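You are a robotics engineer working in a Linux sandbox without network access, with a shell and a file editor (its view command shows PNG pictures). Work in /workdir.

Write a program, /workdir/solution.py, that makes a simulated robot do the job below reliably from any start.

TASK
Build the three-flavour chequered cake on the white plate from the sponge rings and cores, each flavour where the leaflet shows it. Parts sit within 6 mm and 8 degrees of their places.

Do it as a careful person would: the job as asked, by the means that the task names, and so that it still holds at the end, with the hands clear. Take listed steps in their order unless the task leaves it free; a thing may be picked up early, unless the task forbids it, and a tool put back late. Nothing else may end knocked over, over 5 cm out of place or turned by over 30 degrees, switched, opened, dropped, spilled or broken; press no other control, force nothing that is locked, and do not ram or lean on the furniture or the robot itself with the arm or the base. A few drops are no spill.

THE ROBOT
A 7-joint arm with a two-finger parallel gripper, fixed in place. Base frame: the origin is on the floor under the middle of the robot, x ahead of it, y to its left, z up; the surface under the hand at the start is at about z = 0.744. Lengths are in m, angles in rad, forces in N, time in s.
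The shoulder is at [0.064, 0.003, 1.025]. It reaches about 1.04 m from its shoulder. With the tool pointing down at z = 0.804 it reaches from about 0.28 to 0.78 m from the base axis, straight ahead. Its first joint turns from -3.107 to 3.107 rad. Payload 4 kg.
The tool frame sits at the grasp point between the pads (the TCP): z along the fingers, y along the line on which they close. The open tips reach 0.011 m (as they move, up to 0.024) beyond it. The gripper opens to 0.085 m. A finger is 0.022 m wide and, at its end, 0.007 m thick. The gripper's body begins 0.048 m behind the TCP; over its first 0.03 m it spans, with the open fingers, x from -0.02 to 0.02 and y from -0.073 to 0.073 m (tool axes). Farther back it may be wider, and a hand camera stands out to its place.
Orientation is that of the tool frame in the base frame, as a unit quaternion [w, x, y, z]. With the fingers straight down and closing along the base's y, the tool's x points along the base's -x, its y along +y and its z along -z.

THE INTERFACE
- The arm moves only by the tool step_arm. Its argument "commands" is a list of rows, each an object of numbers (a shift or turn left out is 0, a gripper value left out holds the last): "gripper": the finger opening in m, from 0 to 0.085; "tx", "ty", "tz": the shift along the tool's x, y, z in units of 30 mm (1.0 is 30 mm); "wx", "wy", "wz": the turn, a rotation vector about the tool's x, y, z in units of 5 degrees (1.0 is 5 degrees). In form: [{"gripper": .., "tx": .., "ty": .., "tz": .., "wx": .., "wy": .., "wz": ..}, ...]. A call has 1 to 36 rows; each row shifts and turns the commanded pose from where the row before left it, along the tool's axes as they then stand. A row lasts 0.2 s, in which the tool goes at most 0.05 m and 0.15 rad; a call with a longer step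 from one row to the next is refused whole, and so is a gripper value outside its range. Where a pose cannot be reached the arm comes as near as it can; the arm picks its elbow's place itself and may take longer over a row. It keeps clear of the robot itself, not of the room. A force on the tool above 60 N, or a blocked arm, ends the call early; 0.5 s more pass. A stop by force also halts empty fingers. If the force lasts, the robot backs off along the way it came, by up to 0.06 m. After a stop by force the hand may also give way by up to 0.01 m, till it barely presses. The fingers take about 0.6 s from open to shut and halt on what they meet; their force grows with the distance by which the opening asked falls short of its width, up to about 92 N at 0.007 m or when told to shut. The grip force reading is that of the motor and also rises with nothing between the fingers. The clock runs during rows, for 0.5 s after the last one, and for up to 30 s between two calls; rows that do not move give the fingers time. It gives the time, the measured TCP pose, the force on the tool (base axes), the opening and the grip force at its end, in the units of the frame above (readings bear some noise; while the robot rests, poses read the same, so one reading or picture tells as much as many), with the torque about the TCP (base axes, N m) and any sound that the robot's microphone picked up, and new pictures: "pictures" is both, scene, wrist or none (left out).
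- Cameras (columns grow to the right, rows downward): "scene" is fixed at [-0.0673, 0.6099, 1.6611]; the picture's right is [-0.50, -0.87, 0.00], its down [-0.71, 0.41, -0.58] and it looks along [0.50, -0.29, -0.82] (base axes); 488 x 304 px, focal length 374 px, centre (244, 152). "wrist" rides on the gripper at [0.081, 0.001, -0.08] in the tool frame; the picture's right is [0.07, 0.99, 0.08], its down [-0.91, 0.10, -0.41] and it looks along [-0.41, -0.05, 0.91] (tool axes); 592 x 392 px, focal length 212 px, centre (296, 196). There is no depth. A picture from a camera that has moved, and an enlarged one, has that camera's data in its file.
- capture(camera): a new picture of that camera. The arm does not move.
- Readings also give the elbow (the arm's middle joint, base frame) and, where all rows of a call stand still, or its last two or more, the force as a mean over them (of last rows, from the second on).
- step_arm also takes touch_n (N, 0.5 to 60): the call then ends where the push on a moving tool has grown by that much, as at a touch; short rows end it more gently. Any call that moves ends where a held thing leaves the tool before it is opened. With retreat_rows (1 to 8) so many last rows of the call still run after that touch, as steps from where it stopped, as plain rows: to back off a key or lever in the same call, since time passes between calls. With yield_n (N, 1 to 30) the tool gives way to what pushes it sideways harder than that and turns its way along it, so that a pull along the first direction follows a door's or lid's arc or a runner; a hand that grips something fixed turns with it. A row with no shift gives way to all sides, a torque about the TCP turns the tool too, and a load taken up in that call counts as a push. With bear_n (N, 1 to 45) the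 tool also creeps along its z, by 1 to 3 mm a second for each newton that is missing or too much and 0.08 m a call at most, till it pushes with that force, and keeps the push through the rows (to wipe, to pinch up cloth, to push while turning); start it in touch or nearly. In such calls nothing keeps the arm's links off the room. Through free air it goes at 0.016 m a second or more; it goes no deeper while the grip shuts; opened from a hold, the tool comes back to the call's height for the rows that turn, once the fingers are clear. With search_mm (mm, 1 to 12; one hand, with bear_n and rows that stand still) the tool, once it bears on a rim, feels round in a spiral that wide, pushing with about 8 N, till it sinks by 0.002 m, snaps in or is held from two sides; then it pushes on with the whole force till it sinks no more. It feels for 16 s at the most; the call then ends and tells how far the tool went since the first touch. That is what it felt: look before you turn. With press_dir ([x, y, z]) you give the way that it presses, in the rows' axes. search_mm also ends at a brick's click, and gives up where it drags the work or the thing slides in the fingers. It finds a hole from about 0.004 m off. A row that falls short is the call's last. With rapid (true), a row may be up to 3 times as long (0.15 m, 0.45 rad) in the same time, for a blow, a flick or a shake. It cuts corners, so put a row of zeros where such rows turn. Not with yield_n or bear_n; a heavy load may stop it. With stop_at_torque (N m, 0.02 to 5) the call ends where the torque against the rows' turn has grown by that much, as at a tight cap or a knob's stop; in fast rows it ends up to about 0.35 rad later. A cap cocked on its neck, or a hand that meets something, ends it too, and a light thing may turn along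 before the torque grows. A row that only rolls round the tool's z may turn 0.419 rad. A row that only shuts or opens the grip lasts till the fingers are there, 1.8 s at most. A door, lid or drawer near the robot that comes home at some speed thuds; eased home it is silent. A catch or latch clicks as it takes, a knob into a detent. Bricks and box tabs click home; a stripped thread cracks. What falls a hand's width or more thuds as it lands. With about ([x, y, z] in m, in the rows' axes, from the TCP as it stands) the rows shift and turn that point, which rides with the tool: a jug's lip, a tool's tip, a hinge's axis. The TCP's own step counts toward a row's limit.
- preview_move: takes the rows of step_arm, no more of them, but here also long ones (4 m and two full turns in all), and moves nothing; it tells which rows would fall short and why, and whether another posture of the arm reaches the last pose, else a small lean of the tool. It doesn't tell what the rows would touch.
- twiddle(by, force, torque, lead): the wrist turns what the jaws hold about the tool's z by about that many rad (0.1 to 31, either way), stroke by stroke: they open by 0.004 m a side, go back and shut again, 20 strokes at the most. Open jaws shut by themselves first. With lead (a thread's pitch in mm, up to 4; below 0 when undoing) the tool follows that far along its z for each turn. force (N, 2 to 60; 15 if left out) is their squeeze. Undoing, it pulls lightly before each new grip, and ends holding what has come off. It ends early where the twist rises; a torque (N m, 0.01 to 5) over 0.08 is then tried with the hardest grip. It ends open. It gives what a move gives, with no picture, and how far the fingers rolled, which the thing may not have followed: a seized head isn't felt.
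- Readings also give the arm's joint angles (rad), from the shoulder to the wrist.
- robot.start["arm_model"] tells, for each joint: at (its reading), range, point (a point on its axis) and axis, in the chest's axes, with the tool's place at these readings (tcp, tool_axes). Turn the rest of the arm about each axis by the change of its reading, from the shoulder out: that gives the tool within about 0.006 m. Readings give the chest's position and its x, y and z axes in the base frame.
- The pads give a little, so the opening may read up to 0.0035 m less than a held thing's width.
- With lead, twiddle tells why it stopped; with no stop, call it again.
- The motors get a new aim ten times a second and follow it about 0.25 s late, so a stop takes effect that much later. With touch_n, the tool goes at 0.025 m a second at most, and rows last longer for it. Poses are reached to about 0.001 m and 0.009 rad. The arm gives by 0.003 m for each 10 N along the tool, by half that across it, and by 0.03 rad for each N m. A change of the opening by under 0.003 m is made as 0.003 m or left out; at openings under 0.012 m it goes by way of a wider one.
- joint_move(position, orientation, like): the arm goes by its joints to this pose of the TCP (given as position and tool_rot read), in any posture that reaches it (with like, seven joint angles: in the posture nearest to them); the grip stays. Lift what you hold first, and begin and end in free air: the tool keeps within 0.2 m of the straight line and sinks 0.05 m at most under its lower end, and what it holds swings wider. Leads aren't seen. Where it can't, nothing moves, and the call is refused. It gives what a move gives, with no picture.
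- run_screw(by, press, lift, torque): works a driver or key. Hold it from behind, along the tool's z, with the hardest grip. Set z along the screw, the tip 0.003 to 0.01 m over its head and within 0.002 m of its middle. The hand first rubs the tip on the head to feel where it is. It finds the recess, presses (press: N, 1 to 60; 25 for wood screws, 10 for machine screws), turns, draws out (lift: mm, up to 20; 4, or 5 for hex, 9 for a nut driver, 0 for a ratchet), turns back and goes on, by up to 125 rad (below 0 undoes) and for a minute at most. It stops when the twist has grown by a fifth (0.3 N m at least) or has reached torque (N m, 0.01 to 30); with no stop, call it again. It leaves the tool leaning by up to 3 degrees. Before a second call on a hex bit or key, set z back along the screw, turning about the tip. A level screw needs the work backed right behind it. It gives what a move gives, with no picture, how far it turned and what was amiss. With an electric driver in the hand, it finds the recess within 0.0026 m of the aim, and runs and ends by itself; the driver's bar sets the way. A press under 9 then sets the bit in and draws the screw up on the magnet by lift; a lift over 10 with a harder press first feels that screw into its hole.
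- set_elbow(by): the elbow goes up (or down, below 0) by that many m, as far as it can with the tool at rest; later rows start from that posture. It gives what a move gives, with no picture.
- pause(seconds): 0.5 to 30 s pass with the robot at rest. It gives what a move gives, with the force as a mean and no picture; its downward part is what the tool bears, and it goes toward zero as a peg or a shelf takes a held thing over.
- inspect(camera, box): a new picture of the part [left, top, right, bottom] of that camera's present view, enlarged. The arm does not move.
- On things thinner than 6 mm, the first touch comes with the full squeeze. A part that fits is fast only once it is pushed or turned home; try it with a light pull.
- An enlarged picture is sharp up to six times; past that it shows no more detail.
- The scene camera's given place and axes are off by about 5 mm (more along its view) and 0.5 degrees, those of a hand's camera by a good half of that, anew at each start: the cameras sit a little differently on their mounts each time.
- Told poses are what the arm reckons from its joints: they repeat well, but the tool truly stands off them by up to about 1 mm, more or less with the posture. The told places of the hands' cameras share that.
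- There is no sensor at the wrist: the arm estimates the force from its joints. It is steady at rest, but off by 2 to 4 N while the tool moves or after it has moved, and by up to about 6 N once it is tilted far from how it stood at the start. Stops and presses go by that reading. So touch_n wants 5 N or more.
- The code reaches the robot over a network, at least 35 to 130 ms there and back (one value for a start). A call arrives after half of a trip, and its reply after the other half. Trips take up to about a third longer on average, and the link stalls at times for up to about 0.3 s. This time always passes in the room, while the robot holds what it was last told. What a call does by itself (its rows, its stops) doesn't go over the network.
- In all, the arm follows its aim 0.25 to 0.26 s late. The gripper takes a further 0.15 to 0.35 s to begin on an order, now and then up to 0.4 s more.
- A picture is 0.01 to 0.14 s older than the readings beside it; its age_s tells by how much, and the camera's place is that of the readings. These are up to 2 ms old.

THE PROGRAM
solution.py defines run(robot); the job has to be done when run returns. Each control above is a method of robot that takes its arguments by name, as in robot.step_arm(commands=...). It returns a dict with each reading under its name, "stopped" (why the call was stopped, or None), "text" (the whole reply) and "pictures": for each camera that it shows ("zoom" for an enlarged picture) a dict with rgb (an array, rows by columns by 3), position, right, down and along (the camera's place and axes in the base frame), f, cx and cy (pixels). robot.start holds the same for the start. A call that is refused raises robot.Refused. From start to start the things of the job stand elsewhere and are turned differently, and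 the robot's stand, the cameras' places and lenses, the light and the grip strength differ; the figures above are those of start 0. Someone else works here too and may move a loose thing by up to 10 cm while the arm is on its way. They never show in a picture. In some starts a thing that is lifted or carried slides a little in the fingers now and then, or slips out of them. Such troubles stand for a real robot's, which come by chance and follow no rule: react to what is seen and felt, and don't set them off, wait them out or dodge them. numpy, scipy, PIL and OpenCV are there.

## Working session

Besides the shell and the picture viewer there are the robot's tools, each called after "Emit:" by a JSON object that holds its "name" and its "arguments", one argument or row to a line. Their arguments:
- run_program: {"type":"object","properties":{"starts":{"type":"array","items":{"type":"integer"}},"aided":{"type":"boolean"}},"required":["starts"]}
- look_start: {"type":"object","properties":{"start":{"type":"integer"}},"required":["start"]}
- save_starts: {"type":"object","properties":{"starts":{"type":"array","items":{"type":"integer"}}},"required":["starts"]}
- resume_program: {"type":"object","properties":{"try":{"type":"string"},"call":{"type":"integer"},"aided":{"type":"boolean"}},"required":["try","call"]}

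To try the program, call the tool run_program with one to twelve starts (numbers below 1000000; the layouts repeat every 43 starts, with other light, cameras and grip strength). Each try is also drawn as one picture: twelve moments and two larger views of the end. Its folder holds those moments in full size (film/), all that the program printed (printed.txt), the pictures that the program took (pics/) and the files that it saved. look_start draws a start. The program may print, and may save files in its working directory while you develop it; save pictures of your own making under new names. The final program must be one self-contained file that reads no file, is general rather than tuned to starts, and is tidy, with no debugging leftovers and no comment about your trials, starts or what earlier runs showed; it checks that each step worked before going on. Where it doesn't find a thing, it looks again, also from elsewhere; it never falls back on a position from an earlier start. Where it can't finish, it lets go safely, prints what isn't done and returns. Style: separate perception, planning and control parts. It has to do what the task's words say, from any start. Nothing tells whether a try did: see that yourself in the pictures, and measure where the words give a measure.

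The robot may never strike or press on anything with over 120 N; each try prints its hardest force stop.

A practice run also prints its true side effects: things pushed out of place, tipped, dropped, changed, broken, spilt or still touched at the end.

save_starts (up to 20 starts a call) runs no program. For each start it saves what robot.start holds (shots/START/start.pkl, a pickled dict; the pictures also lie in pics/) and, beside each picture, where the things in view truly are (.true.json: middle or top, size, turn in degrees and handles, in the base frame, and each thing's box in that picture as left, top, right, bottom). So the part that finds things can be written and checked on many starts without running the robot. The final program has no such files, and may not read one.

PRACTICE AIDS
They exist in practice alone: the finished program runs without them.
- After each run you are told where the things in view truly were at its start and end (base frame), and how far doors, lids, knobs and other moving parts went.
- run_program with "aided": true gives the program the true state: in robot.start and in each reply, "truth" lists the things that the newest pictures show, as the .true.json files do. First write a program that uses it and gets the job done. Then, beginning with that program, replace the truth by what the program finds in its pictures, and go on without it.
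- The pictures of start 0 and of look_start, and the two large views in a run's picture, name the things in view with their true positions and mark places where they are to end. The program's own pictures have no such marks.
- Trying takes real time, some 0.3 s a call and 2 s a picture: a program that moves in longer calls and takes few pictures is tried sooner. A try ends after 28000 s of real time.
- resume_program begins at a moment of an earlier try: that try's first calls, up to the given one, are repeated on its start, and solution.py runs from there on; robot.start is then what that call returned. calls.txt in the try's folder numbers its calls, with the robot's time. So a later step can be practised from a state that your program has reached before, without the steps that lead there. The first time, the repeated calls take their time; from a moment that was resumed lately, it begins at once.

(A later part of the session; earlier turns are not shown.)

View /workdir/v/s42.png

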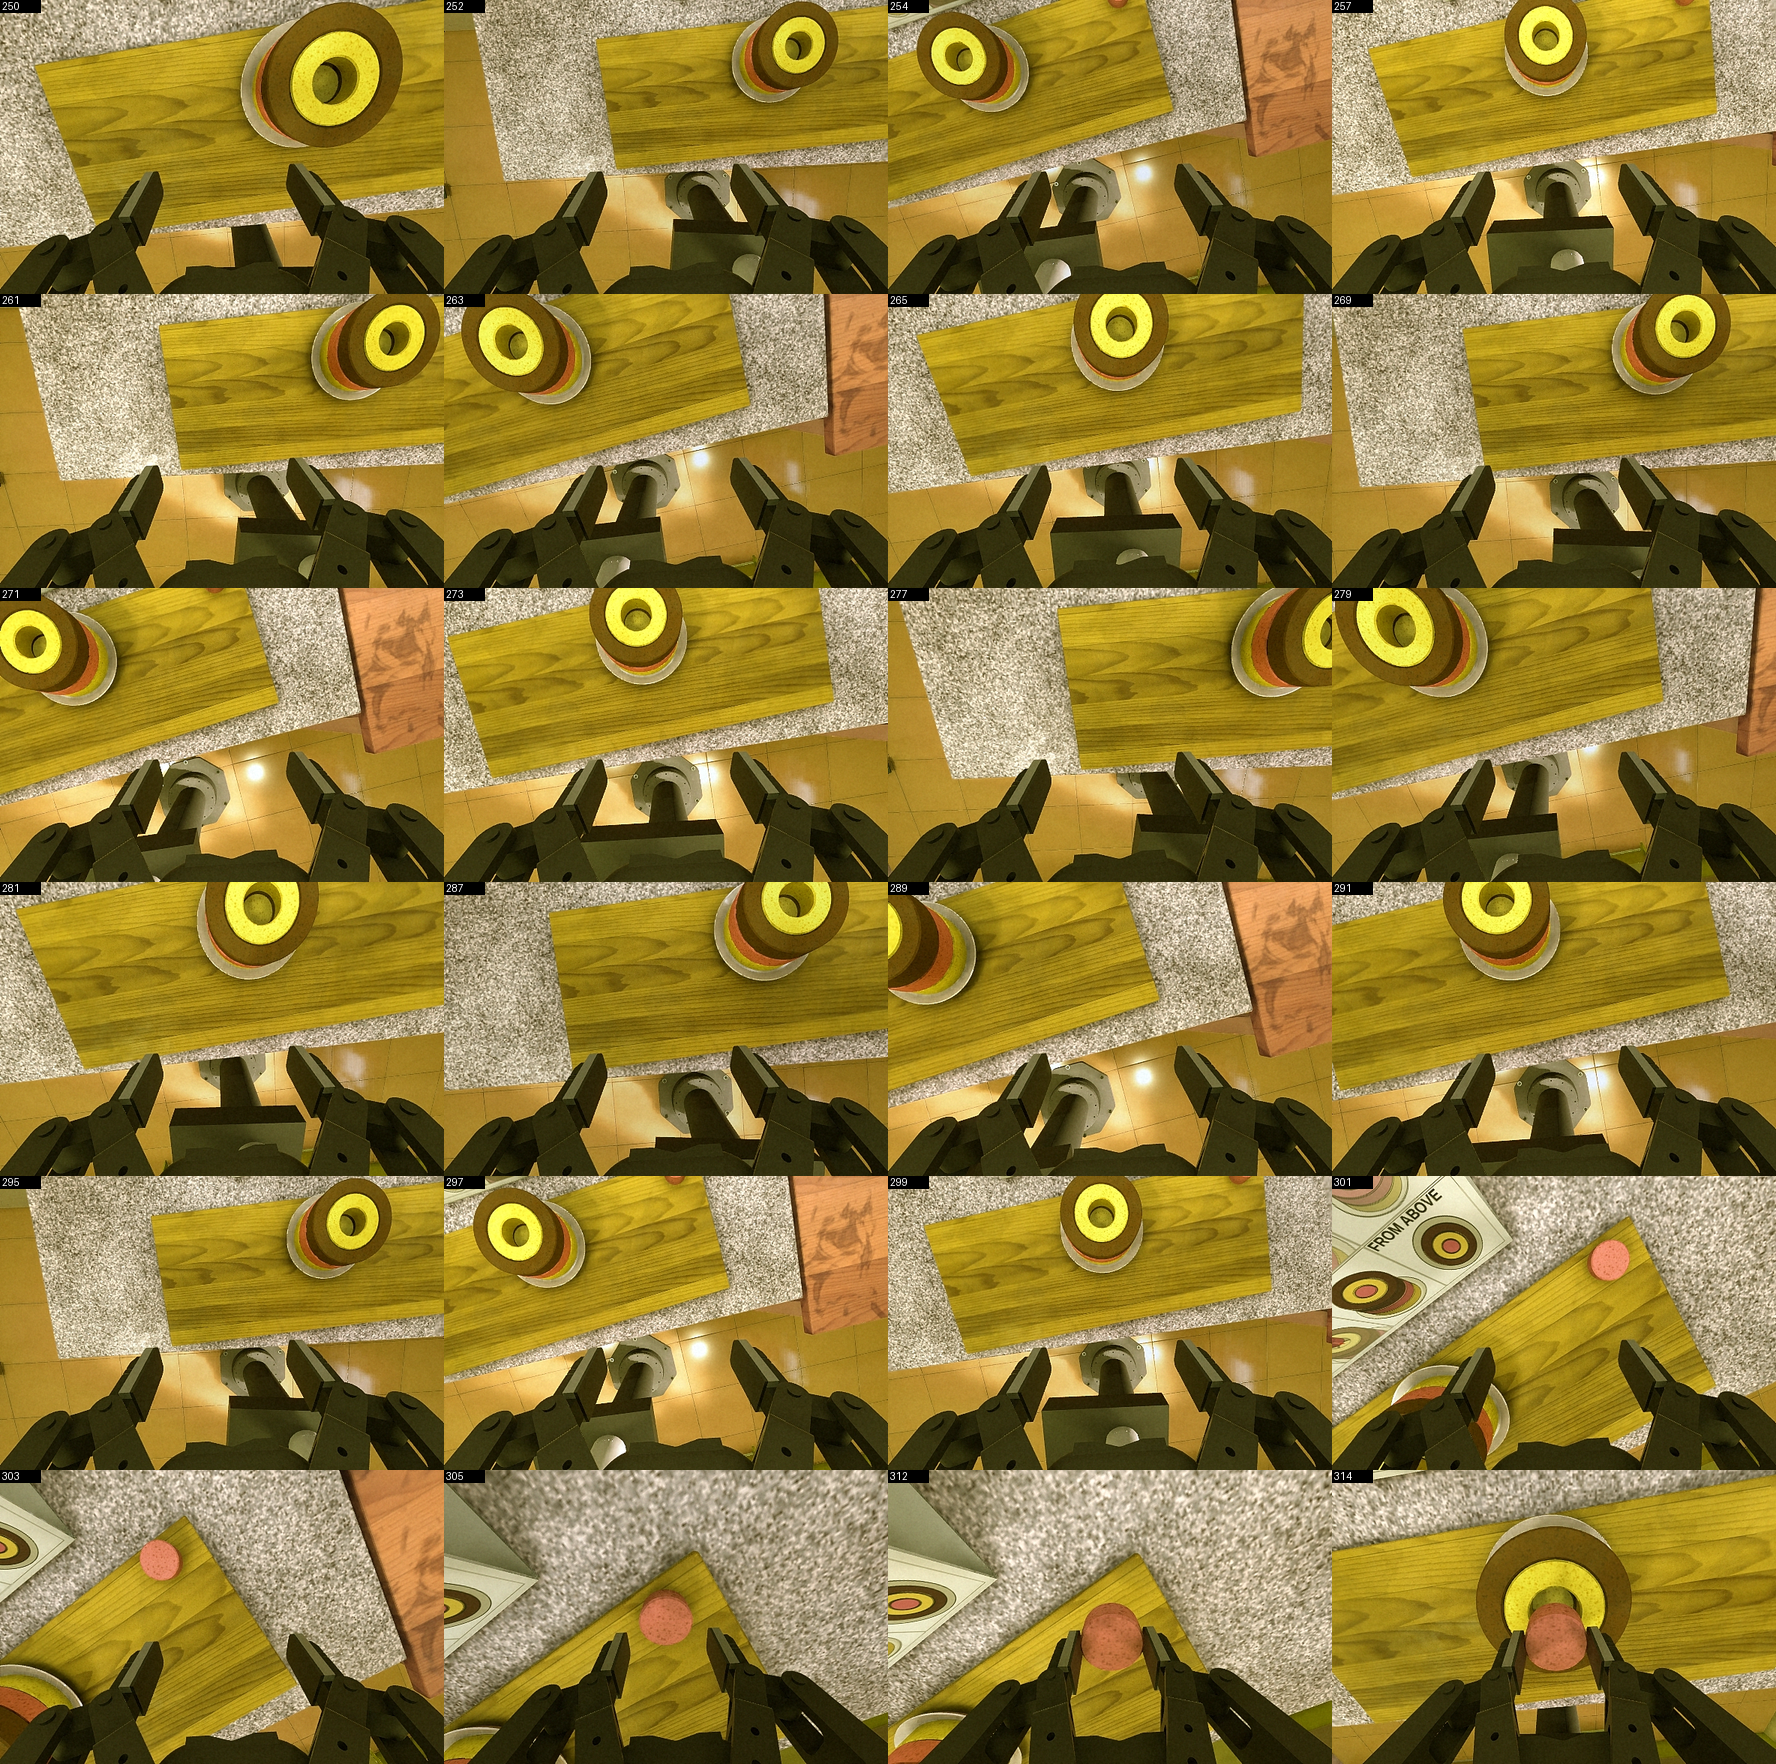

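```bash
cd /workdir && cat src/a_head.py src/h_job.py
```

```text
"""Builds the three-flavour chequered cake on the white plate, as the leaflet shows it.

The file has five parts: geometry, perception (pictures to poses and flavours), planning
(poses to grasps), control (grasps to rows for the arm) and the job that ties them together.
Lengths are in metres and angles in radians, in the robot's base frame.
"""
from contextlib import suppress
from copy import copy
from dataclasses import dataclass, field, replace
from itertools import permutations, product
from typing import NamedTuple

import cv2
import numpy as np
from scipy.optimize import linear_sum_assignment
from scipy.spatial.transform import Rotation

# ======================================================================================
# Geometry
# ======================================================================================

UP = np.array([0.0, 0.0, 1.0])
KINDS = ("large ring", "small ring", "core")
FLAVOURS = ("cocoa", "lemon", "cherry")

# Outer radius, inner radius and height at scale 1. The plate's figures are those of its rim.
SHAPES = {
    "large ring": (0.069, 0.0461, 0.025),
    "small ring": (0.0452, 0.0231, 0.025),
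    "core": (0.02215, 0.0, 0.025),
    "plate": (0.0863, 0.0, 0.003),
}
CHAMFER = 0.0013
RIM_OVER_BOARD = 0.013
RIM_OVER_PLATE_FLOOR = 0.004
BOARD_THICKNESS = 0.0175
COUNTER_LEVEL = 0.744  # a first guess only


def unit(vectors):
    return vectors / np.maximum(np.linalg.norm(vectors, axis=-1, keepdims=True), 1e-12)


def turn(rotation_vector):
    return Rotation.from_rotvec(rotation_vector).as_matrix()


def turn_vector(matrix):
    return Rotation.from_matrix(matrix).as_rotvec()


def angle(a, b):
    return float(np.arccos(np.clip(a @ b, -1, 1)))


def swing(a, b):
    """The rotation vector that takes direction a to direction b by the shortest way."""
    return unit(np.cross(a, b)) * angle(a, b)


def level_direction(heading):
    return np.array([np.cos(heading), np.sin(heading), 0.0])


def level_distance(a, b):
    return float(np.linalg.norm((a - b)[:2]))


def tip_length(opening):
    """How far the fingertips reach beyond the TCP; they swing on an arc as the jaws move."""
    return np.sqrt(0.0572 ** 2 - (opening / 2 - 0.005) ** 2) - 0.0327


class Pose(NamedTuple):
    """A pose of the tool; the columns of `axes` are its x, y and z."""
    position: np.ndarray
    axes: np.ndarray

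    def shifted(self, shift):
        return Pose(self.position + shift, self.axes)

    def to_base(self, points):
        return self.position + points @ self.axes.T

    def inverse(self):
        return Pose(-self.position @ self.axes, self.axes.T)


@dataclass(eq=False)
class Body:
    """A ring, a core or the plate's rim, and what a picture told about it."""
    kind: str
    centre: np.ndarray
    scale: float = 1.0
    axis: np.ndarray = field(default_factory=UP.copy)
    support: float = 0.0
    colour: np.ndarray = None
    flavour: str = None

    @property
    def name(self):
        return self.kind, self.flavour

    @property
    def radius(self):
        return SHAPES[self.kind][0] * self.scale

    @property
    def hole(self):
        return SHAPES[self.kind][1] * self.scale

    @property
    def height(self):
        return SHAPES[self.kind][2] * self.scale

    @property
    def tilt(self):
        return float(np.arccos(min(1.0, abs(self.axis[2]))))

    def shifted(self, shift):
        return replace(self, centre=self.centre + shift)

    def carried(self, pose):
        return replace(self, centre=pose.to_base(self.centre), axis=pose.axes @ self.axis)

    def distance(self, points):
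        """The distance of points from the surface, below zero inside."""
        offset = points - self.centre
        along = offset @ self.axis
        across = np.sqrt(np.maximum((offset ** 2).sum(-1) - along ** 2, 0))
        radial = across - self.radius
        if self.hole:
            radial = np.maximum(radial, self.hole - across)
        if self.kind == "plate":  # its floor lies lower than its rim
            along = along + (RIM_OVER_PLATE_FLOOR + self.height / 2) * (across < 0.7 * self.radius)
        axial = np.abs(along) - self.height / 2
        outside = np.hypot(np.maximum(radial, 0), np.maximum(axial, 0))
        return outside + np.minimum(np.maximum(radial, axial), 0)


# ======================================================================================
# The job
# ======================================================================================

MOST_SETBACKS = 13  # in a row, before the job is given up
MOST_CENTRINGS = 6  # after each part
VARIATIONS = (0.0, 0.5, -0.5, 1.0, -1.0)


def title(name):
    kind, flavour = name
    return f"the {flavour} {kind}"


class Job:
    """Decides from what is known what to do next, does it, and checks it."""

    def __init__(self, robot):
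        self.arm = Arm(robot)
        self.scene = None
        self.recipe = None
        self.taken = None   # the next part, as it looked where it was last picked up
        self.held = None    # the part in the fingers, in the tool's frame
        self.has_slid = False
        self.setbacks = 0
        self.centrings = 0
        self.failed_grasps = []

    @property
    def steps_left(self):
        return self.recipe[len(self.scene.cake):]

    @property
    def needs_centring(self):
        """Layers are left alone while a part that isn't seated may lie on them."""
        return not self.taken and self.centrings < MOST_CENTRINGS and self.scene.slid_layers()

    @property
    def variation(self):
        """Moves the viewpoints, so that each new look after a setback is from elsewhere."""
        return VARIATIONS[self.setbacks % len(VARIATIONS)]

    def build(self):
        self.arm.unwind()
        while self.recipe is None or self.steps_left or self.needs_centring:
            try:
                self.next_step()
            except Setback as setback:
                self.setbacks += 1
                if self.setbacks > MOST_SETBACKS:
                    raise
                print(f"Looking again: {setback}.")
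                self.back_off()
                if self.setbacks % 4 == 0 and not self.held:
                    self.start_afresh()

    def next_step(self):
        if self.scene is None:
            self.survey()
        elif self.recipe is None:
            self.read_leaflet()
        elif self.held:
            self.deliver()
        elif self.steps_left and self.steps_left[0] not in self.scene.loose:
            self.search(self.steps_left[0])
        elif self.needs_centring:
            self.centre_layers()
        elif self.scene.is_halfway_in(self.scene.loose[self.steps_left[0]]):
            self.press_home(self.steps_left[0])
        else:
            self.fetch(self.steps_left[0])

    # ---- Moving about and looking -----------------------------------------------------

    def travel(self, goal, opening=None):
        points = hand_points(max(self.arm.opening, opening or 0.0), self.held)
        obstacles = self.scene.obstacles() if self.scene else []
        self.arm.move(*plan_route(self.arm.aim, goal, points, obstacles),
                      speed=0.15 if self.held else 0.2, opening=opening)

    def go_home(self):
        with suppress(Setback):
            self.travel(HOME)
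        self.arm.unwind()

    def start_afresh(self):
        """Forgets the loose parts, in case a wrong find is what keeps a step from working."""
        self.go_home()
        if self.scene:
            self.scene.loose.clear()

    def back_off(self):
        """Rises straight out of whatever the hand was doing, and sees what it still holds."""
        with suppress(Setback):
            rise = np.clip(HOME.position[2] - 0.15 - self.arm.pose.position[2], 0.0, LIFT)
            self.arm.move(within_reach(self.arm.pose.shifted(UP * rise)), speed=0.06)
        if self.held:
            with suppress(Setback):
                self.check_hold(self.arm.look())

    def look_from(self, poses):
        views = []
        for pose in poses:
            self.travel(pose, None if self.held else WIDE_OPEN)
            view = self.arm.look()
            views.append(self.check_hold(view) if self.held else view)
        return views

    def look_closely(self, target, aside):
        """Two views of a spot, from high enough for the fingers to clear the cake."""
        highest = max(body.centre[2] for body in self.scene.bodies())
        poses = close_views(target, max(0.2, highest + 0.165 - target[2]), aside, self.variation)
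        return self.look_from(sorted(poses, key=lambda pose: level_distance(
            pose.position, self.arm.pose.position)))

    def check_hold(self, view):
        """Measures how the part lies in the fingers, and gives the view of what is behind it."""
        expected = self.held.carried(view.tool)
        if expected.kind == "core" and keeps_its_place(view, expected):
            return view.without([expected])
        part = find_again([view], expected)
        if part is None or part.support < 0.65:
            # Wood grain can pass for a faint outline, but it doesn't rise with the hand.
            self.arm.move(within_reach(view.tool.shifted(UP * 0.04)), speed=0.06)
            part = find_again([view, view.retaken(self.arm.look())], expected)
        fingers = view.tool.to_base(finger_points(self.arm.opening))
        if part is None or part.distance(fingers).min() > 0.003:
            self.held, self.scene.loose[expected.name] = None, self.taken
            raise Setback(f"{title(expected.name)} is not in the fingers")
        held = steadied(part, expected.axis).carried(view.tool.inverse())
        self.held = replace(held, axis=-held.axis * np.sign(held.axis[2]))
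        self.has_slid = part.kind == "core"
        return view.without([part])

    # ---- Getting to know the scene ----------------------------------------------------

    def survey(self):
        """Finds the plate, the parts and the board, and calibrates the camera on them."""
        home = within_reach(HOME.shifted([0.0, 0.2 * self.variation, 0.0]))
        wide = self.look_from([home])
        plate = find_plate(wide[0], COUNTER_LEVEL + BOARD_THICKNESS + RIM_OVER_BOARD)
        if plate is None:
            raise Setback("the plate is not to be seen")
        wide += self.look_from(overviews(plate.centre - [0.05, 0.0, 0.0], self.variation))
        views = wide + self.look_from(calibration_views(plate))
        correction = calibrate(views, [plate])
        if any(find_edges(view, plate, 3).support < WELL_SUPPORTED
               for view in views if share_shown(view, plate) > 0.5):
            raise Setback("the plate is not where it was")
        scene = Scene(plate)
        scene.add_parts(wide, list(product(KINDS, FLAVOURS)), scene.board_level)
        if len(scene.loose) < 6:
            raise Setback("too few of the parts are to be seen")
        self.arm.mount_error += correction + calibrate(views, scene.bodies())
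        scene.board = find_board(wide, plate, scene.bodies())
        self.scene, self.setbacks = scene, 0

    def read_leaflet(self):
        scene = self.scene
        view, = self.look_from([leaflet_view(scene.plate, self.variation)])
        self.go_home()
        scene.sheet = find_sheet(view, scene.plate, scene.board_level - BOARD_THICKNESS)
        self.recipe = read_recipe(view, scene.sheet) if scene.sheet else None
        if self.recipe is None:
            raise Setback("the leaflet could not be read")
        self.setbacks = 0

    def look_over_board(self):
        """Brings the places of all things up to date, and gives the views that it took."""
        scene = self.scene
        views = self.look_from(overviews(scene.board.middle, self.variation))
        if not scene.follow_stack(views):
            raise Setback("the plate is not to be seen")
        scene.follow_parts(views, list(scene.loose))
        missing = [name for name in self.steps_left[bool(self.held):] if name not in scene.loose]
        if missing:
            scene.add_parts(views, missing, scene.board_level)
        return views

    def search(self, name):
        """Looks for a lost part: in its seat, about the board, and on top of other things."""
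        scene = self.scene
        if self.taken and (self.check_seat() or name in scene.loose):
            return
        views = self.look_over_board()
        highest = max(body.centre[2] + body.height for body in scene.bodies())
        for level in np.arange(scene.board_level + 0.015, highest, 0.015):
            if name not in scene.loose:
                scene.add_parts(views, [name], level)
        if name not in scene.loose:
            raise Setback(f"{title(name)} is not to be seen")

    # ---- Handling a part --------------------------------------------------------------

    def fetch(self, name):
        scene, arm = self.scene, self.arm
        if arm.is_wound_up:
            self.go_home()
        spot = scene.loose[name].centre
        views = self.look_closely(spot, aside=0.07)
        scene.follow_parts(views, [part.name for part in scene.loose.values()
                                   if level_distance(part.centre, spot) < part.radius + 0.07])
        if name not in scene.loose:
            raise Setback(f"{title(name)} is not where it was")
        part = steadied(scene.loose[name], UP)
        axes = plan_grasp(part, scene.seat(part), scene.obstacles(but=name), self.failed_grasps)
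        if axes is None:
            raise Setback(f"the fingers can't get at {title(name)}")
        self.travel(grasp_stroke(part, axes).hover, grip_for(part).entry)

        last_view, others = arm.look(), scene.bodies(but=name)
        part = measure(views + [last_view], part, others)
        if not (recognised(part) and appears_in(last_view, part, others)):
            del scene.loose[name]
            raise Setback(f"{title(name)} is not where it was")
        self.failed_grasps.append(axes)
        self.grasp(steadied(part, UP), axes)
        self.failed_grasps.pop()

    def grasp(self, part, axes):
        arm, stroke = self.arm, grasp_stroke(part, axes)
        arm.move(stroke.hover)
        arm.feel_along(stroke.end)
        arm.take_hold(grip_for(part, fingers=axes[:, 2]))
        self.taken = self.scene.loose.pop(part.name)
        self.held, self.has_slid = part.carried(arm.pose.inverse()), False
        arm.move(stroke.end.shifted(UP * LIFT), speed=0.08)
        self.check_hold(arm.look())

    def deliver(self):
        name = self.held.name
        stroke = self.line_up()
        if stroke is None:
            self.set_down()
            raise Setback(f"{title(name)} needs another grip")
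        self.put(stroke)
        if not self.check_seat():
            raise Setback(f"{title(name)} does not sit in its place")

    def line_up(self):
        """Brings the held part over its seat. Gives the stroke into it; None if there is none."""
        scene = self.scene
        for rise in (0.0, 0.0, 0.015, 0.03):
            stroke, _ = plan_placing(self.held, scene.seat(self.held), True, scene.obstacles())
            if stroke is None:
                return None
            self.travel(within_reach(lookout(stroke.hover, self.held).shifted(UP * rise)))
            if not scene.follow_stack([self.check_hold(self.arm.look())]):
                self.look_over_board()
                continue
            # One view can't tell well how a core lies that has slid, so a new grip is safer.
            if self.has_slid and self.setbacks < 3:
                return None
            part = self.held.carried(stroke.hover)
            miss = scene.seat(part).centre + UP * (part.height + HOVER) - part.centre
            if np.linalg.norm(miss * [1, 1, 2]) < 0.003 and part.tilt < 0.02:
                return Stroke(*(pose.shifted(miss * [1, 1, 0]) for pose in stroke))
        raise Setback(f"{title(self.held.name)} does not line up with its place")

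    def put(self, stroke):
        arm = self.arm
        arm.move(stroke.hover)
        arm.feel_along(stroke.end)
        self.let_go()

    def let_go(self):
        self.arm.set_opening(grip_for(self.held).release)
        self.held = None
        self.arm.move(within_reach(self.arm.aim.shifted(UP * 0.04)), speed=0.08)

    def set_down(self):
        """Puts the held part on a free spot of the board."""
        scene = self.scene
        for seat in free_seats(self.held, scene.board, scene.bodies()):
            stroke, _ = plan_placing(self.held, seat, False, scene.obstacles())
            if stroke:
                self.travel(stroke.hover)
                self.check_hold(self.arm.look())
                self.put(stroke)
                scene.loose[seat.name] = seat
                return
        raise Setback(f"there is no room to set {title(self.held.name)} down")

    def press_home(self, name):
        """Eases down a core that has stuck on its way into the ring."""
        stroke = plan_press(self.scene.seat(self.scene.loose[name]))
        self.travel(stroke.hover, PRESSING_OPENING)
        self.taken = self.scene.loose.pop(name)
        self.arm.feel_along(stroke.end, speed=0.008)
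        self.arm.move(stroke.hover, speed=0.08)
        if not self.check_seat():
            raise Setback(f"{title(name)} does not sit in its place")

    # ---- Checking the cake ------------------------------------------------------------

    def check_seat(self):
        """Whether the part that was taken last sits in its place; if so, it joins the cake."""
        scene = self.scene
        views = self.look_closely(scene.seat(self.taken).centre, aside=0.12)
        uncovered = [view.without([scene.seat(self.taken)]) for view in views]
        scene.follow_stack(uncovered)
        scene.follow_layers(uncovered, scene.layers[-1:])
        part = find_at_seat(views, scene.seat(self.taken), scene.stack)
        if part is None:
            return False
        if not scene.is_seated(part):
            scene.loose[part.name] = part
            return False
        scene.cake.append(replace(part, axis=UP) if part.hole else scene.seat(part))
        self.taken, self.setbacks, self.centrings, self.failed_grasps = None, 0, 0, []
        return True

    def centre_layers(self):
        """Measures all layers by their walls, and pushes back the lowest one that has slid."""
        scene = self.scene
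        self.centrings += 1
        views = self.look_closely(scene.cake[-1].centre, aside=0.19)
        scene.follow_stack(views)
        scene.follow_layers(views, scene.layers)
        if self.needs_centring:
            self.nudge(scene.slid_layers()[0])

    def nudge(self, layer):
        stroke = plan_nudge(layer, self.scene.offset(layer), self.scene.obstacles())
        if stroke is None:
            raise Setback("the fingers can't get at a layer that has slid")
        depth = self.scene.cake[-1].centre[2] - layer[0].centre[2]
        above = within_reach(stroke.hover.shifted(UP * (depth + LIFT)))
        self.travel(above, SHUT)
        self.arm.feel_along(stroke.hover)
        self.arm.feel_along(stroke.end, speed=0.01)
        self.arm.move(stroke.hover, above, speed=0.08)

    # ---- Ending -----------------------------------------------------------------------

    def withdraw(self):
        """Lets go of whatever is held, without dropping it, and takes the hand clear."""
        troubles = Setback, self.arm.robot.Refused
        with suppress(*troubles):
            self.back_off()
            if self.held:
                self.set_down()
        if self.held:
            bottom = self.held.carried(self.arm.pose).centre[2] - self.held.height / 2
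            with suppress(*troubles):
                self.arm.feel_along(self.arm.pose.shifted(UP * (self.scene.board_level - bottom)))
            with suppress(*troubles):
                self.let_go()
        with suppress(*troubles):
            self.travel(HOME)

    def report(self):
        if self.recipe is None:
            return "Not done: no part of the cake is built."
        if self.steps_left:
            return f"Not done: the cake lacks {', '.join(map(title, self.steps_left))}."
        if self.scene.slid_layers(1.5 * LAYER_TOLERANCE):
            return "Not done: a layer lies off the plate's middle."
        return "The cake is built."


def run(robot):
    job = Job(robot)
    try:
        job.build()
    except (Setback, robot.Refused) as reason:
        print(f"Giving up: {reason}.")
    job.withdraw()
    print(job.report())
```

```bash
cd /workdir && cat src/e_scene.py src/f_plan.py src/g_arm.py
```

```text
# ---- Keeping track of the things ------------------------------------------------------

SEAT_TOLERANCE = 0.004
LAYER_TOLERANCE = 0.003  # tighter, as the play of the inner parts adds to it


class Scene:
    """Where the things were last seen."""

    def __init__(self, plate):
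        self.plate = plate
        self.cake = []    # the parts that sit in their places, in the recipe's order
        self.loose = {}   # the parts that lie about, by their names
        self.board = None
        self.sheet = None

    @property
    def stack(self):
        return [self.plate] + self.cake

    @property
    def layers(self):
        return [self.cake[first:first + len(KINDS)]
                for first in range(0, len(self.cake), len(KINDS))]

    @property
    def board_level(self):
        return self.plate.centre[2] - RIM_OVER_BOARD * self.plate.scale

    def bodies(self, but=None):
        return self.stack + [part for name, part in self.loose.items() if name != but]

    def obstacles(self, but=None):
        return self.bodies(but) + [thing for thing in (self.board, self.sheet) if thing]

    def offset(self, layer):
        """How far a layer lies off the plate's middle."""
        return (layer[0].centre - self.plate.centre) * [1, 1, 0]

    def slid_layers(self, tolerance=LAYER_TOLERANCE):
        return [layer for layer in self.layers if np.linalg.norm(self.offset(layer)) > tolerance]

    def seat(self, part):
        """The next part as it is to sit: over the plate's middle, or in the ring around it."""
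        if part.kind != "large ring":
            return replace(part, centre=self.cake[-1].centre, axis=UP)
        if self.cake:
            z = self.cake[-len(KINDS)].centre[2] + part.height
        else:
            z = self.plate.centre[2] - RIM_OVER_PLATE_FLOOR * part.scale + part.height / 2
        return replace(part, centre=np.r_[self.plate.centre[:2], z], axis=UP)

    def is_seated(self, part):
        seat = self.seat(part)
        unevenness = max(abs(part.centre[2] - seat.centre[2]), part.tilt * part.radius)
        return (level_distance(part.centre, seat.centre) < SEAT_TOLERANCE
                and unevenness < 1.25 * SEAT_TOLERANCE)

    def is_halfway_in(self, part):
        seat = self.seat(part)
        return (part.kind == "core" and part.tilt < 0.3
                and level_distance(part.centre, seat.centre) < SEAT_TOLERANCE
                and part.centre[2] - seat.centre[2] < 0.55 * part.height)

    def follow_stack(self, views):
        """Notes where the plate and the cake stand now; False where they are not seen."""
        shift = find_stack(views, self.stack)
        if shift is not None:
            self.plate, *self.cake = (body.shifted(shift) for body in self.stack)
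        return shift is not None

    def follow_layers(self, views, upper_layers):
        """Measures each of these layers on its own, and what is under them as one."""
        base = [body for body in self.stack if not any(body in layer for layer in upper_layers)]
        stack = []
        for bodies in reversed([base] + upper_layers):
            shift = find_slide([view.without(stack) for view in views], bodies)
            stack = [body.shifted(shift) for body in bodies] + stack
        self.plate, *self.cake = stack

    def follow_parts(self, views, names):
        """Measures these loose parts anew, and forgets those that are no longer there."""
        for name in names:
            part = find_again(views, self.loose.pop(name), self.bodies())
            if part:
                self.loose[name] = part

    def add_parts(self, views, names, resting_level):
        """Looks for these parts on and round the board, lying at about that level."""
        def is_possible(point):
            return (level_distance(point, self.plate.centre) < 0.65
                    and (self.board is None or self.board.inset(point) > -0.25)
                    and (self.sheet is None or self.sheet.distance(point) > 0.012))

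        scale = self.plate.scale
        top_level = resting_level + SHAPES["core"][2] * scale
        self.loose.update(find_parts(views, names, top_level, scale, self.bodies(), is_possible))


# ======================================================================================
# Planning
# ======================================================================================

SHOULDER = np.array([0.06, 0.0, 1.025])
WRIST_BEHIND_TCP = 0.3095
WRIST_RANGE = (0.28, 0.72)  # from the shoulder
WIDEST_TWIST = 2.4
CAMERA_ON_TOOL = np.array([0.081, 0.0, -0.08])
SHUT, PRESSING_OPENING, WIDE_OPEN = 0.002, 0.012, 0.085
FINGER_HALF_WIDTH = 0.011
HOVER = 0.02  # room under the fingertips or the held part for the last look
LIFT = 0.05
LONGEST_SLIDE = 0.018  # how far a core may be left to slide down its hole


# ---- The arm's reach and the hand's room ----------------------------------------------

def bearing(point):
    return float(np.arctan2(point[1] - SHOULDER[1], point[0] - SHOULDER[0]))


def hand_axes(heading, pitch=0.0):
    """Fingers down and the camera toward `heading`; a pitch swings the fingers that way."""
    return turn(UP * heading) @ np.diag([1.0, -1.0, -1.0]) @ turn([0.0, pitch, 0.0])


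def lean_and_twist(pose):
    """The rotation vector by which the tool leans, and its heading against the arm's bearing."""
    lean = swing(-UP, pose.axes[:, 2])
    x, y, _ = turn(-UP * bearing(pose.position)) @ turn(-lean) @ pose.axes[:, 0]
    return lean, float(np.arctan2(y, x))


def coordinates(pose):
    """Position, lean and heading: between two such sets the wrist never winds past its stop."""
    lean, twist = lean_and_twist(pose)
    return np.r_[pose.position, lean, bearing(pose.position) + twist]


def between(start, goal, shares):
    first, last = coordinates(start), coordinates(goal)
    return [Pose(c[:3], turn(c[3:6]) @ hand_axes(c[6]))
            for c in first + np.outer(shares, last - first)]


def wrist_offset(pose):
    return pose.position - WRIST_BEHIND_TCP * pose.axes[:, 2] - SHOULDER


def within_reach(pose):
    """The nearest pose with the same axes that the arm reaches."""
    wrist = wrist_offset(pose)
    return pose.shifted(unit(wrist) * np.clip(np.linalg.norm(wrist), *WRIST_RANGE) - wrist)


def strain(poses):
    """How awkward some poses with the same axes are for the arm; infinite out of its reach."""
    lean, twist = lean_and_twist(poses[0])
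    lengths = [np.linalg.norm(wrist_offset(pose)) for pose in poses]
    if (abs(twist) > WIDEST_TWIST or np.linalg.norm(lean) > 1.0
            or min(lengths) < WRIST_RANGE[0] or max(lengths) > WRIST_RANGE[1]):
        return np.inf
    return 0.15 * twist ** 2 + 0.7 * lean @ lean + 60 * max(0.0, max(lengths) - 0.66) ** 2


def cut_points(cuts):
    """Points round cuts through the hand, each given by its half length, half width and z."""
    return np.array([(i * x, j * y, z) for x, y, z in cuts for i in (-1, 0, 1) for j in (-1, 1)])


def finger_points(opening):
    pad, tip = opening / 2, tip_length(opening)
    return cut_points((FINGER_HALF_WIDTH, pad + out, tip - back)
                      for out, back in ((0, 0), (0.007, 0), (0.014, 0.012), (0.014, 0.025)))


def hand_points(opening, held=None):
    """Points on the hand, its camera and the held part, in the tool's frame."""
    linkage = (0.02, opening / 2 + 0.031, tip_length(opening) - 0.038)
    body = [(0.02, 0.073, -0.06), (0.04, 0.04, -0.07), (0.055, 0.055, -0.18), (0.06, 0.06, -0.3)]
    camera = list(product((0.06, 0.125), (-0.08, -0.03, 0.03, 0.08), (-0.06, -0.12)))
    points = [finger_points(opening), cut_points([linkage] + body), camera]
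    if held:
        points.append(circle(held, facing_frame(held, -UP), held.radius, -1)[::3])
    return np.vstack(points)


def clearance(poses, points, obstacles):
    swept = np.vstack([pose.to_base(points) for pose in poses])
    return min((thing.distance(swept).min() for thing in obstacles), default=np.inf)


def cheapest(options, obstacles):
    """The plan with the least cost and risk, and that sum; None where all of them collide.

    Each option is a cost, the poses to pass, the points that have to stay clear, and a plan.
    """
    best, least = None, np.inf
    for cost, poses, points, plan in sorted(options, key=lambda option: option[0]):
        if cost >= least:
            break
        room = clearance(poses, points, obstacles)
        cost += (max(0.0, 0.007 - room) / 0.004) ** 2
        if room > 0.0005 and cost < least:
            best, least = plan, cost
    return best, least


def plan_route(start, goal, points, obstacles):
    """The lowest chain of poses to the goal that keeps the points clear of the obstacles."""
    wanted = min(0.015, clearance([start, goal], points, obstacles) - 0.002)
    routes = []
    for rise, back, share in product((0.0, 0.02, 0.05, 0.09), (0.0, 0.08), (0.5, 0.25, 0.0)):
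        level = max(start.position[2], goal.position[2]) + rise
        route = [within_reach(via.shifted([-back, 0.0, level - via.position[2]]))
                 for via in between(start, goal, sorted({share, 1 - share}))] + [goal]
        swept = [pose for leg in zip([start] + route, route)
                 for pose in between(*leg, np.linspace(0, 1, 16))]
        routes.append((clearance(swept, points, obstacles), route))
        if routes[-1][0] >= wanted:
            break
    return max(routes, key=lambda found: found[0])[1]


# ---- Viewpoints -----------------------------------------------------------------------

HOME = Pose(np.array([0.52, 0.05, 1.15]), hand_axes(0.0, 0.3))


def viewpoint(target, distance, slant=0.0, twist=0.0, aside=0.0):
    """The pose in which the camera sees a target over the fingers, `slant` off the vertical."""
    heading = bearing(target) + twist
    axes = hand_axes(heading, slant + 0.2)
    eye = target - distance * hand_axes(heading, slant)[:, 2] + aside * axes[:, 1]
    return within_reach(Pose(eye - axes @ CAMERA_ON_TOOL, axes))


def overviews(middle, variation):
    targets = [middle + [-0.02, y + 0.06 * variation, 0.0] for y in (0.24, -0.24, 0.0)]
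    return [viewpoint(target, 0.41 - 0.08 * abs(variation), 0.15 - 0.12 * variation,
                      -0.8 * bearing(target)) for target in targets]


def calibration_views(plate):
    return [viewpoint(plate.centre - [0.04, 0.0, 0.0], 0.24, slant, twist)
            for slant, twist in ((-0.15, -1.45), (0.62, -1.45), (0.62, 1.45), (-0.15, 1.45))]


def close_views(target, distance, aside, variation):
    return [viewpoint(target, distance, 0.05, 0.5 * variation, side * aside) for side in (-1, 1)]


def lookout(hover, held):
    """The pose over a seat, drawn back where the held part would hide the seat from the camera."""
    ahead = unit(hover.axes[:, 0] * [1, 1, 0])
    sight = hover.axes @ (CAMERA_ON_TOOL - held.centre)
    return hover.shifted(-0.07 * ahead * max(0.0, 0.65 - np.arctan2(sight @ ahead, sight[2])))


def leaflet_view(plate, variation):
    position = plate.centre + [-0.06, 0.1 * variation, 0.27 + 0.04 * abs(variation)]
    return within_reach(Pose(position, hand_axes(0.0, 1.1 - 0.2 * abs(variation))))


# ---- Grasps ---------------------------------------------------------------------------

class Grip(NamedTuple):
    """The openings with which the fingers reach for a part, hold it and let it go."""
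    entry: float
    hold: float
    release: float


def grip_for(part, fingers=None):
    """Sponge dents easily, so rings hang on spread fingers and cores get the lightest pinch.

    `fingers` is the direction in which they point, where that is known.
    """
    if not part.hole:
        hold = 2 * part.radius - 0.0014
        return Grip(hold + 0.012, hold, hold + 0.008)
    thickness = 0.0197 if part.kind == "large ring" else 0.0166
    if part.kind == "small ring" and fingers is not None:  # aslant they need more room
        thickness += 0.005 * np.linalg.norm(np.cross(fingers, part.axis))
    hold = 2 * np.sqrt(part.hole ** 2 - FINGER_HALF_WIDTH ** 2) - thickness
    return Grip(max(hold - 0.018, SHUT), hold, hold - 0.012)


class Stroke(NamedTuple):
    """A straight move from a pose in free air to the one where the fingers do their work."""
    hover: Pose
    end: Pose


def grasp_stroke(part, axes):
    """Brings the fingers, with these axes, over the face that is turned to them."""
    fingers = axes[:, 2]
    outward = -part.axis * np.sign(part.axis @ fingers)
    pitch = angle(outward, -fingers)
    depth = 0.66 * part.height - 0.008 * np.sin(pitch) if part.hole else 0.009
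    middle = part.centre + outward * (part.height - depth) / 2
    beyond_middle = min(depth / 2 / np.cos(pitch), 0.009)
    end = Pose(middle + fingers * (beyond_middle - tip_length(grip_for(part).hold)), axes)
    way_out = outward if part.hole else -fingers
    return Stroke(end.shifted(way_out * (depth + HOVER + 0.02 * np.sin(pitch))), end)


def plan_placing(held, seat, in_cake, obstacles):
    """The stroke that sets the held part on a seat, or None, and its cost."""
    grip, half = grip_for(held), held.height / 2
    # To spare the arm a flat posture, a part may be set on the board aslant; it then tips level.
    slant = 0.0 if in_cake else max(0.0, held.tilt - 0.8)
    levelled = turn(unit(swing(held.axis, -UP)) * (held.tilt - slant))
    lowest_tip = -((finger_points(grip.release) - held.centre) @ levelled[2]).max()
    lowest_edge = -half * np.cos(slant) - held.radius * np.sin(slant)
    # Fingers round a core have to stop over the ring; the core slides the rest of the way.
    barrier = half if in_cake and not held.hole else -half
    drop = max(0.0015 - half - lowest_edge, 0.0025 + barrier - lowest_tip)
    if drop > LONGEST_SLIDE:
        return None, np.inf
    options, points = [], hand_points(grip.hold)
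    for twist in np.radians(np.arange(-135, 136, 15)):
        axes = hand_axes(bearing(seat.centre) + twist) @ levelled
        seated = Pose(seat.centre - axes @ held.centre, axes)
        stroke = Stroke(seated.shifted(UP * (held.height + HOVER)), seated.shifted(UP * drop))
        options.append((strain(stroke), [stroke.end.shifted(UP * 0.006)], points, stroke))
    return cheapest(options, obstacles)


def plan_grasp(part, seat, obstacles, failed):
    """The tool's axes for a grasp that also suits the seat, unlike the failed ones; or None."""
    steepest, per_pitch = (45, 6.0) if part.hole else (80, 2.0)
    options, points = [], hand_points(grip_for(part).entry)
    for pitch in np.radians(np.arange(-steepest, steepest + 1, 5)):
        held = seat.carried(grasp_stroke(seat, hand_axes(0.0, pitch)).end.inverse())
        # Where this hold doesn't reach the seat, the part has to be set down and taken anew.
        onward = min(plan_placing(held, seat, True, obstacles)[1], 6.0)
        for side, spin in product((1, -1), np.radians(np.arange(0, 360, 10))):
            axes = turn(swing(UP, side * part.axis)) @ hand_axes(bearing(part.centre) + spin, pitch)
            if axes[2, 2] > -0.5:
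                continue
            stroke = grasp_stroke(part, axes)
            cost = (strain([*stroke, stroke.end.shifted(UP * LIFT)]) + onward
                    + per_pitch * pitch ** 2 + axes[2, 1] ** 2
                    + sum(np.exp(2 * (np.trace(axes.T @ other) - 3)) for other in failed))
            options.append((cost, stroke, points, axes))
    return cheapest(options, obstacles)[0]


def plan_press(seat):
    """The stroke with which the fingertips ease a core down into its seat."""
    strokes = []
    for pitch in np.radians(np.arange(0, 40, 5)):
        axes = hand_axes(bearing(seat.centre), pitch)
        tip_edge = axes @ [-FINGER_HALF_WIDTH * np.sign(pitch), 0.0, tip_length(PRESSING_OPENING)]
        end = Pose(seat.centre + UP * (seat.height / 2 + 0.001) - tip_edge, axes)
        strokes.append(Stroke(end.shifted(UP * (seat.height + HOVER)), end))
    return min(strokes, key=strain)


def plan_nudge(layer, offset, obstacles):
    """The stroke with which the fingertips push a layer back by its offset, or None.

    They push from within where the layer has an open hole, and otherwise from outside.
    """
    outward, outer, inner = unit(offset), layer[0], layer[-1]
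    ways = [(inner, inner.centre, 0.0),
            (outer, outer.centre + outward * (outer.radius + 0.02), 5.0)]
    leans = np.radians(np.arange(0, 45, 5))
    options, points = [], hand_points(SHUT)
    for (ring, start, cost), lean, side in product(ways, leans, (1, -1)):
        axes = (turn(lean * level_direction(bearing(ring.centre) - np.pi / 2))
                @ hand_axes(np.arctan2(side * outward[1], side * outward[0])))
        apart = Pose(start - axes[:, 2] * tip_length(SHUT), axes)
        gap = next(gap for gap in np.arange(0, ring.radius, 0.0005)
                   if clearance([apart.shifted(-gap * outward)], finger_points(SHUT), [ring]) < 0)
        play = 0.0025 * (ring is not outer)  # an inner ring yields before it takes the layer along
        stroke = Stroke(apart, apart.shifted(-(gap + play) * outward - offset))
        options.append((cost + strain(stroke), [apart], points, stroke))
    return cheapest(options, obstacles)[0]


def free_seats(part, board, bodies):
    """Places on the board where a part can be set down, the roomiest first."""
    steps = [np.arange(-half, half, 0.015) for half in board.half]
    points = board.middle + np.array(list(product(*steps))) @ board.axes
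    room = np.min([np.linalg.norm((points - body.centre)[:, :2], axis=1) - body.radius - part.radius
                   for body in bodies] + [board.inset(points) - 0.02], axis=0)
    stretch = np.abs(np.linalg.norm((points - SHOULDER)[:, :2], axis=1) - 0.58)
    order = np.argsort(0.1 * stretch - np.minimum(room, 0.035))
    return [replace(part, centre=points[i] + UP * part.height / 2, axis=UP)
            for i in order if room[i] > 0.004]


# ======================================================================================
# Control
# ======================================================================================

ROW_TIME = 0.2
ROW_TURN = 0.13
SHIFT_UNIT, TURN_UNIT = 0.03, np.radians(5)
ELBOW_UP = [0.1, 0.3, 0.0, 1.3, 0.0, 1.2, 0.0]
TOUCH = 6.0


class Setback(Exception):
    """A step has not worked; the job goes on from a new look."""


def row(start, goal):
    """The row of step_arm that takes the tool from one pose to the next."""
    shift = (goal.position - start.position) @ start.axes / SHIFT_UNIT
    rotation = turn_vector(start.axes.T @ goal.axes) / TURN_UNIT
    return dict(zip(("tx", "ty", "tz", "wx", "wy", "wz"), map(float, np.r_[shift, rotation])))


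def eased(start, goal, speed):
    """A pose for each row of a straight move that starts and ends gently."""
    change = coordinates(goal) - coordinates(start)
    count = 1 + int(np.ceil(max(np.linalg.norm(change[:3]) / (speed * ROW_TIME),
                                (np.linalg.norm(change[3:6]) + abs(change[6])) / ROW_TURN)))
    paces = np.ones(count)
    paces[[0, -1]] = 0.5
    return between(start, goal, np.cumsum(paces) / paces.sum())


class Arm:
    """The arm with its gripper and camera."""

    def __init__(self, robot):
        self.robot = robot
        self.reading = robot.start
        self.aim = self.pose  # rows go on from the commanded pose, not from the measured one
        self.mount_error = np.zeros(6)

    @property
    def pose(self):
        rotation = Rotation.from_quat(np.roll(self.reading["tool_rot"], -1))
        return Pose(np.array(self.reading["position"], float), rotation.as_matrix())

    @property
    def opening(self):
        return self.reading["gripper_width"]

    @property
    def is_wound_up(self):
        """Whether the elbow has wandered far to one side."""
        return abs(self.reading["joint angles"][2] - ELBOW_UP[2]) > 0.8

    def look(self):
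        picture = self.robot.capture(camera="wrist")["pictures"]["wrist"]
        return View(picture, self.pose, self.opening, self.mount_error)

    def unwind(self):
        """Goes to the home pose, in a posture from which all of the board is in easy reach."""
        quaternion = np.roll(Rotation.from_matrix(HOME.axes).as_quat(), 1)
        with suppress(self.robot.Refused):
            self.reading = self.robot.joint_move(position=HOME.position.tolist(),
                                                 orientation=quaternion.tolist(), like=ELBOW_UP)
        self.aim = self.pose

    def move(self, *route, speed=0.2, opening=None, **guard):
        """Moves straight from pose to pose; raises a Setback where it doesn't get there."""
        poses = [self.aim]
        for goal in route:
            poses += eased(poses[-1], goal, speed)
        rows = [row(*pair) for pair in zip(poses, poses[1:])] + [{}]
        if opening is not None:
            rows[0]["gripper"] = float(opening)
        for first in range(0, len(rows), 36):
            self.reading = self.robot.step_arm(commands=rows[first:first + 36], **guard)
            if self.reading["stopped"] or "out of reach" in self.reading["text"]:
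                self.aim = self.pose
                raise Setback(self.reading["stopped"] or "a pose was out of reach")
        # Drawing the noted aim toward the reading lets the next move make up for a lasting error.
        self.aim, = between(poses[-1], self.pose, [0.4])

    def feel_along(self, goal, speed=0.025):
        """Moves slowly, and stops at a touch."""
        self.move(goal, speed=speed, touch_n=TOUCH)

    def set_opening(self, opening):
        """Moves the fingers, and tells whether they went all the way."""
        stopped = self.robot.step_arm(commands=[{"gripper": float(opening)}])["stopped"]
        self.reading = self.robot.pause(seconds=0.5)
        if stopped:
            self.aim = self.pose
        return not stopped

    def take_hold(self, grip):
        """The jaws can't make small steps, so a grip that is cut short starts over."""
        for _ in range(3):
            if self.set_opening(grip.hold):
                return
            self.set_opening(grip.release)
        raise Setback("the fingers get no hold")
```

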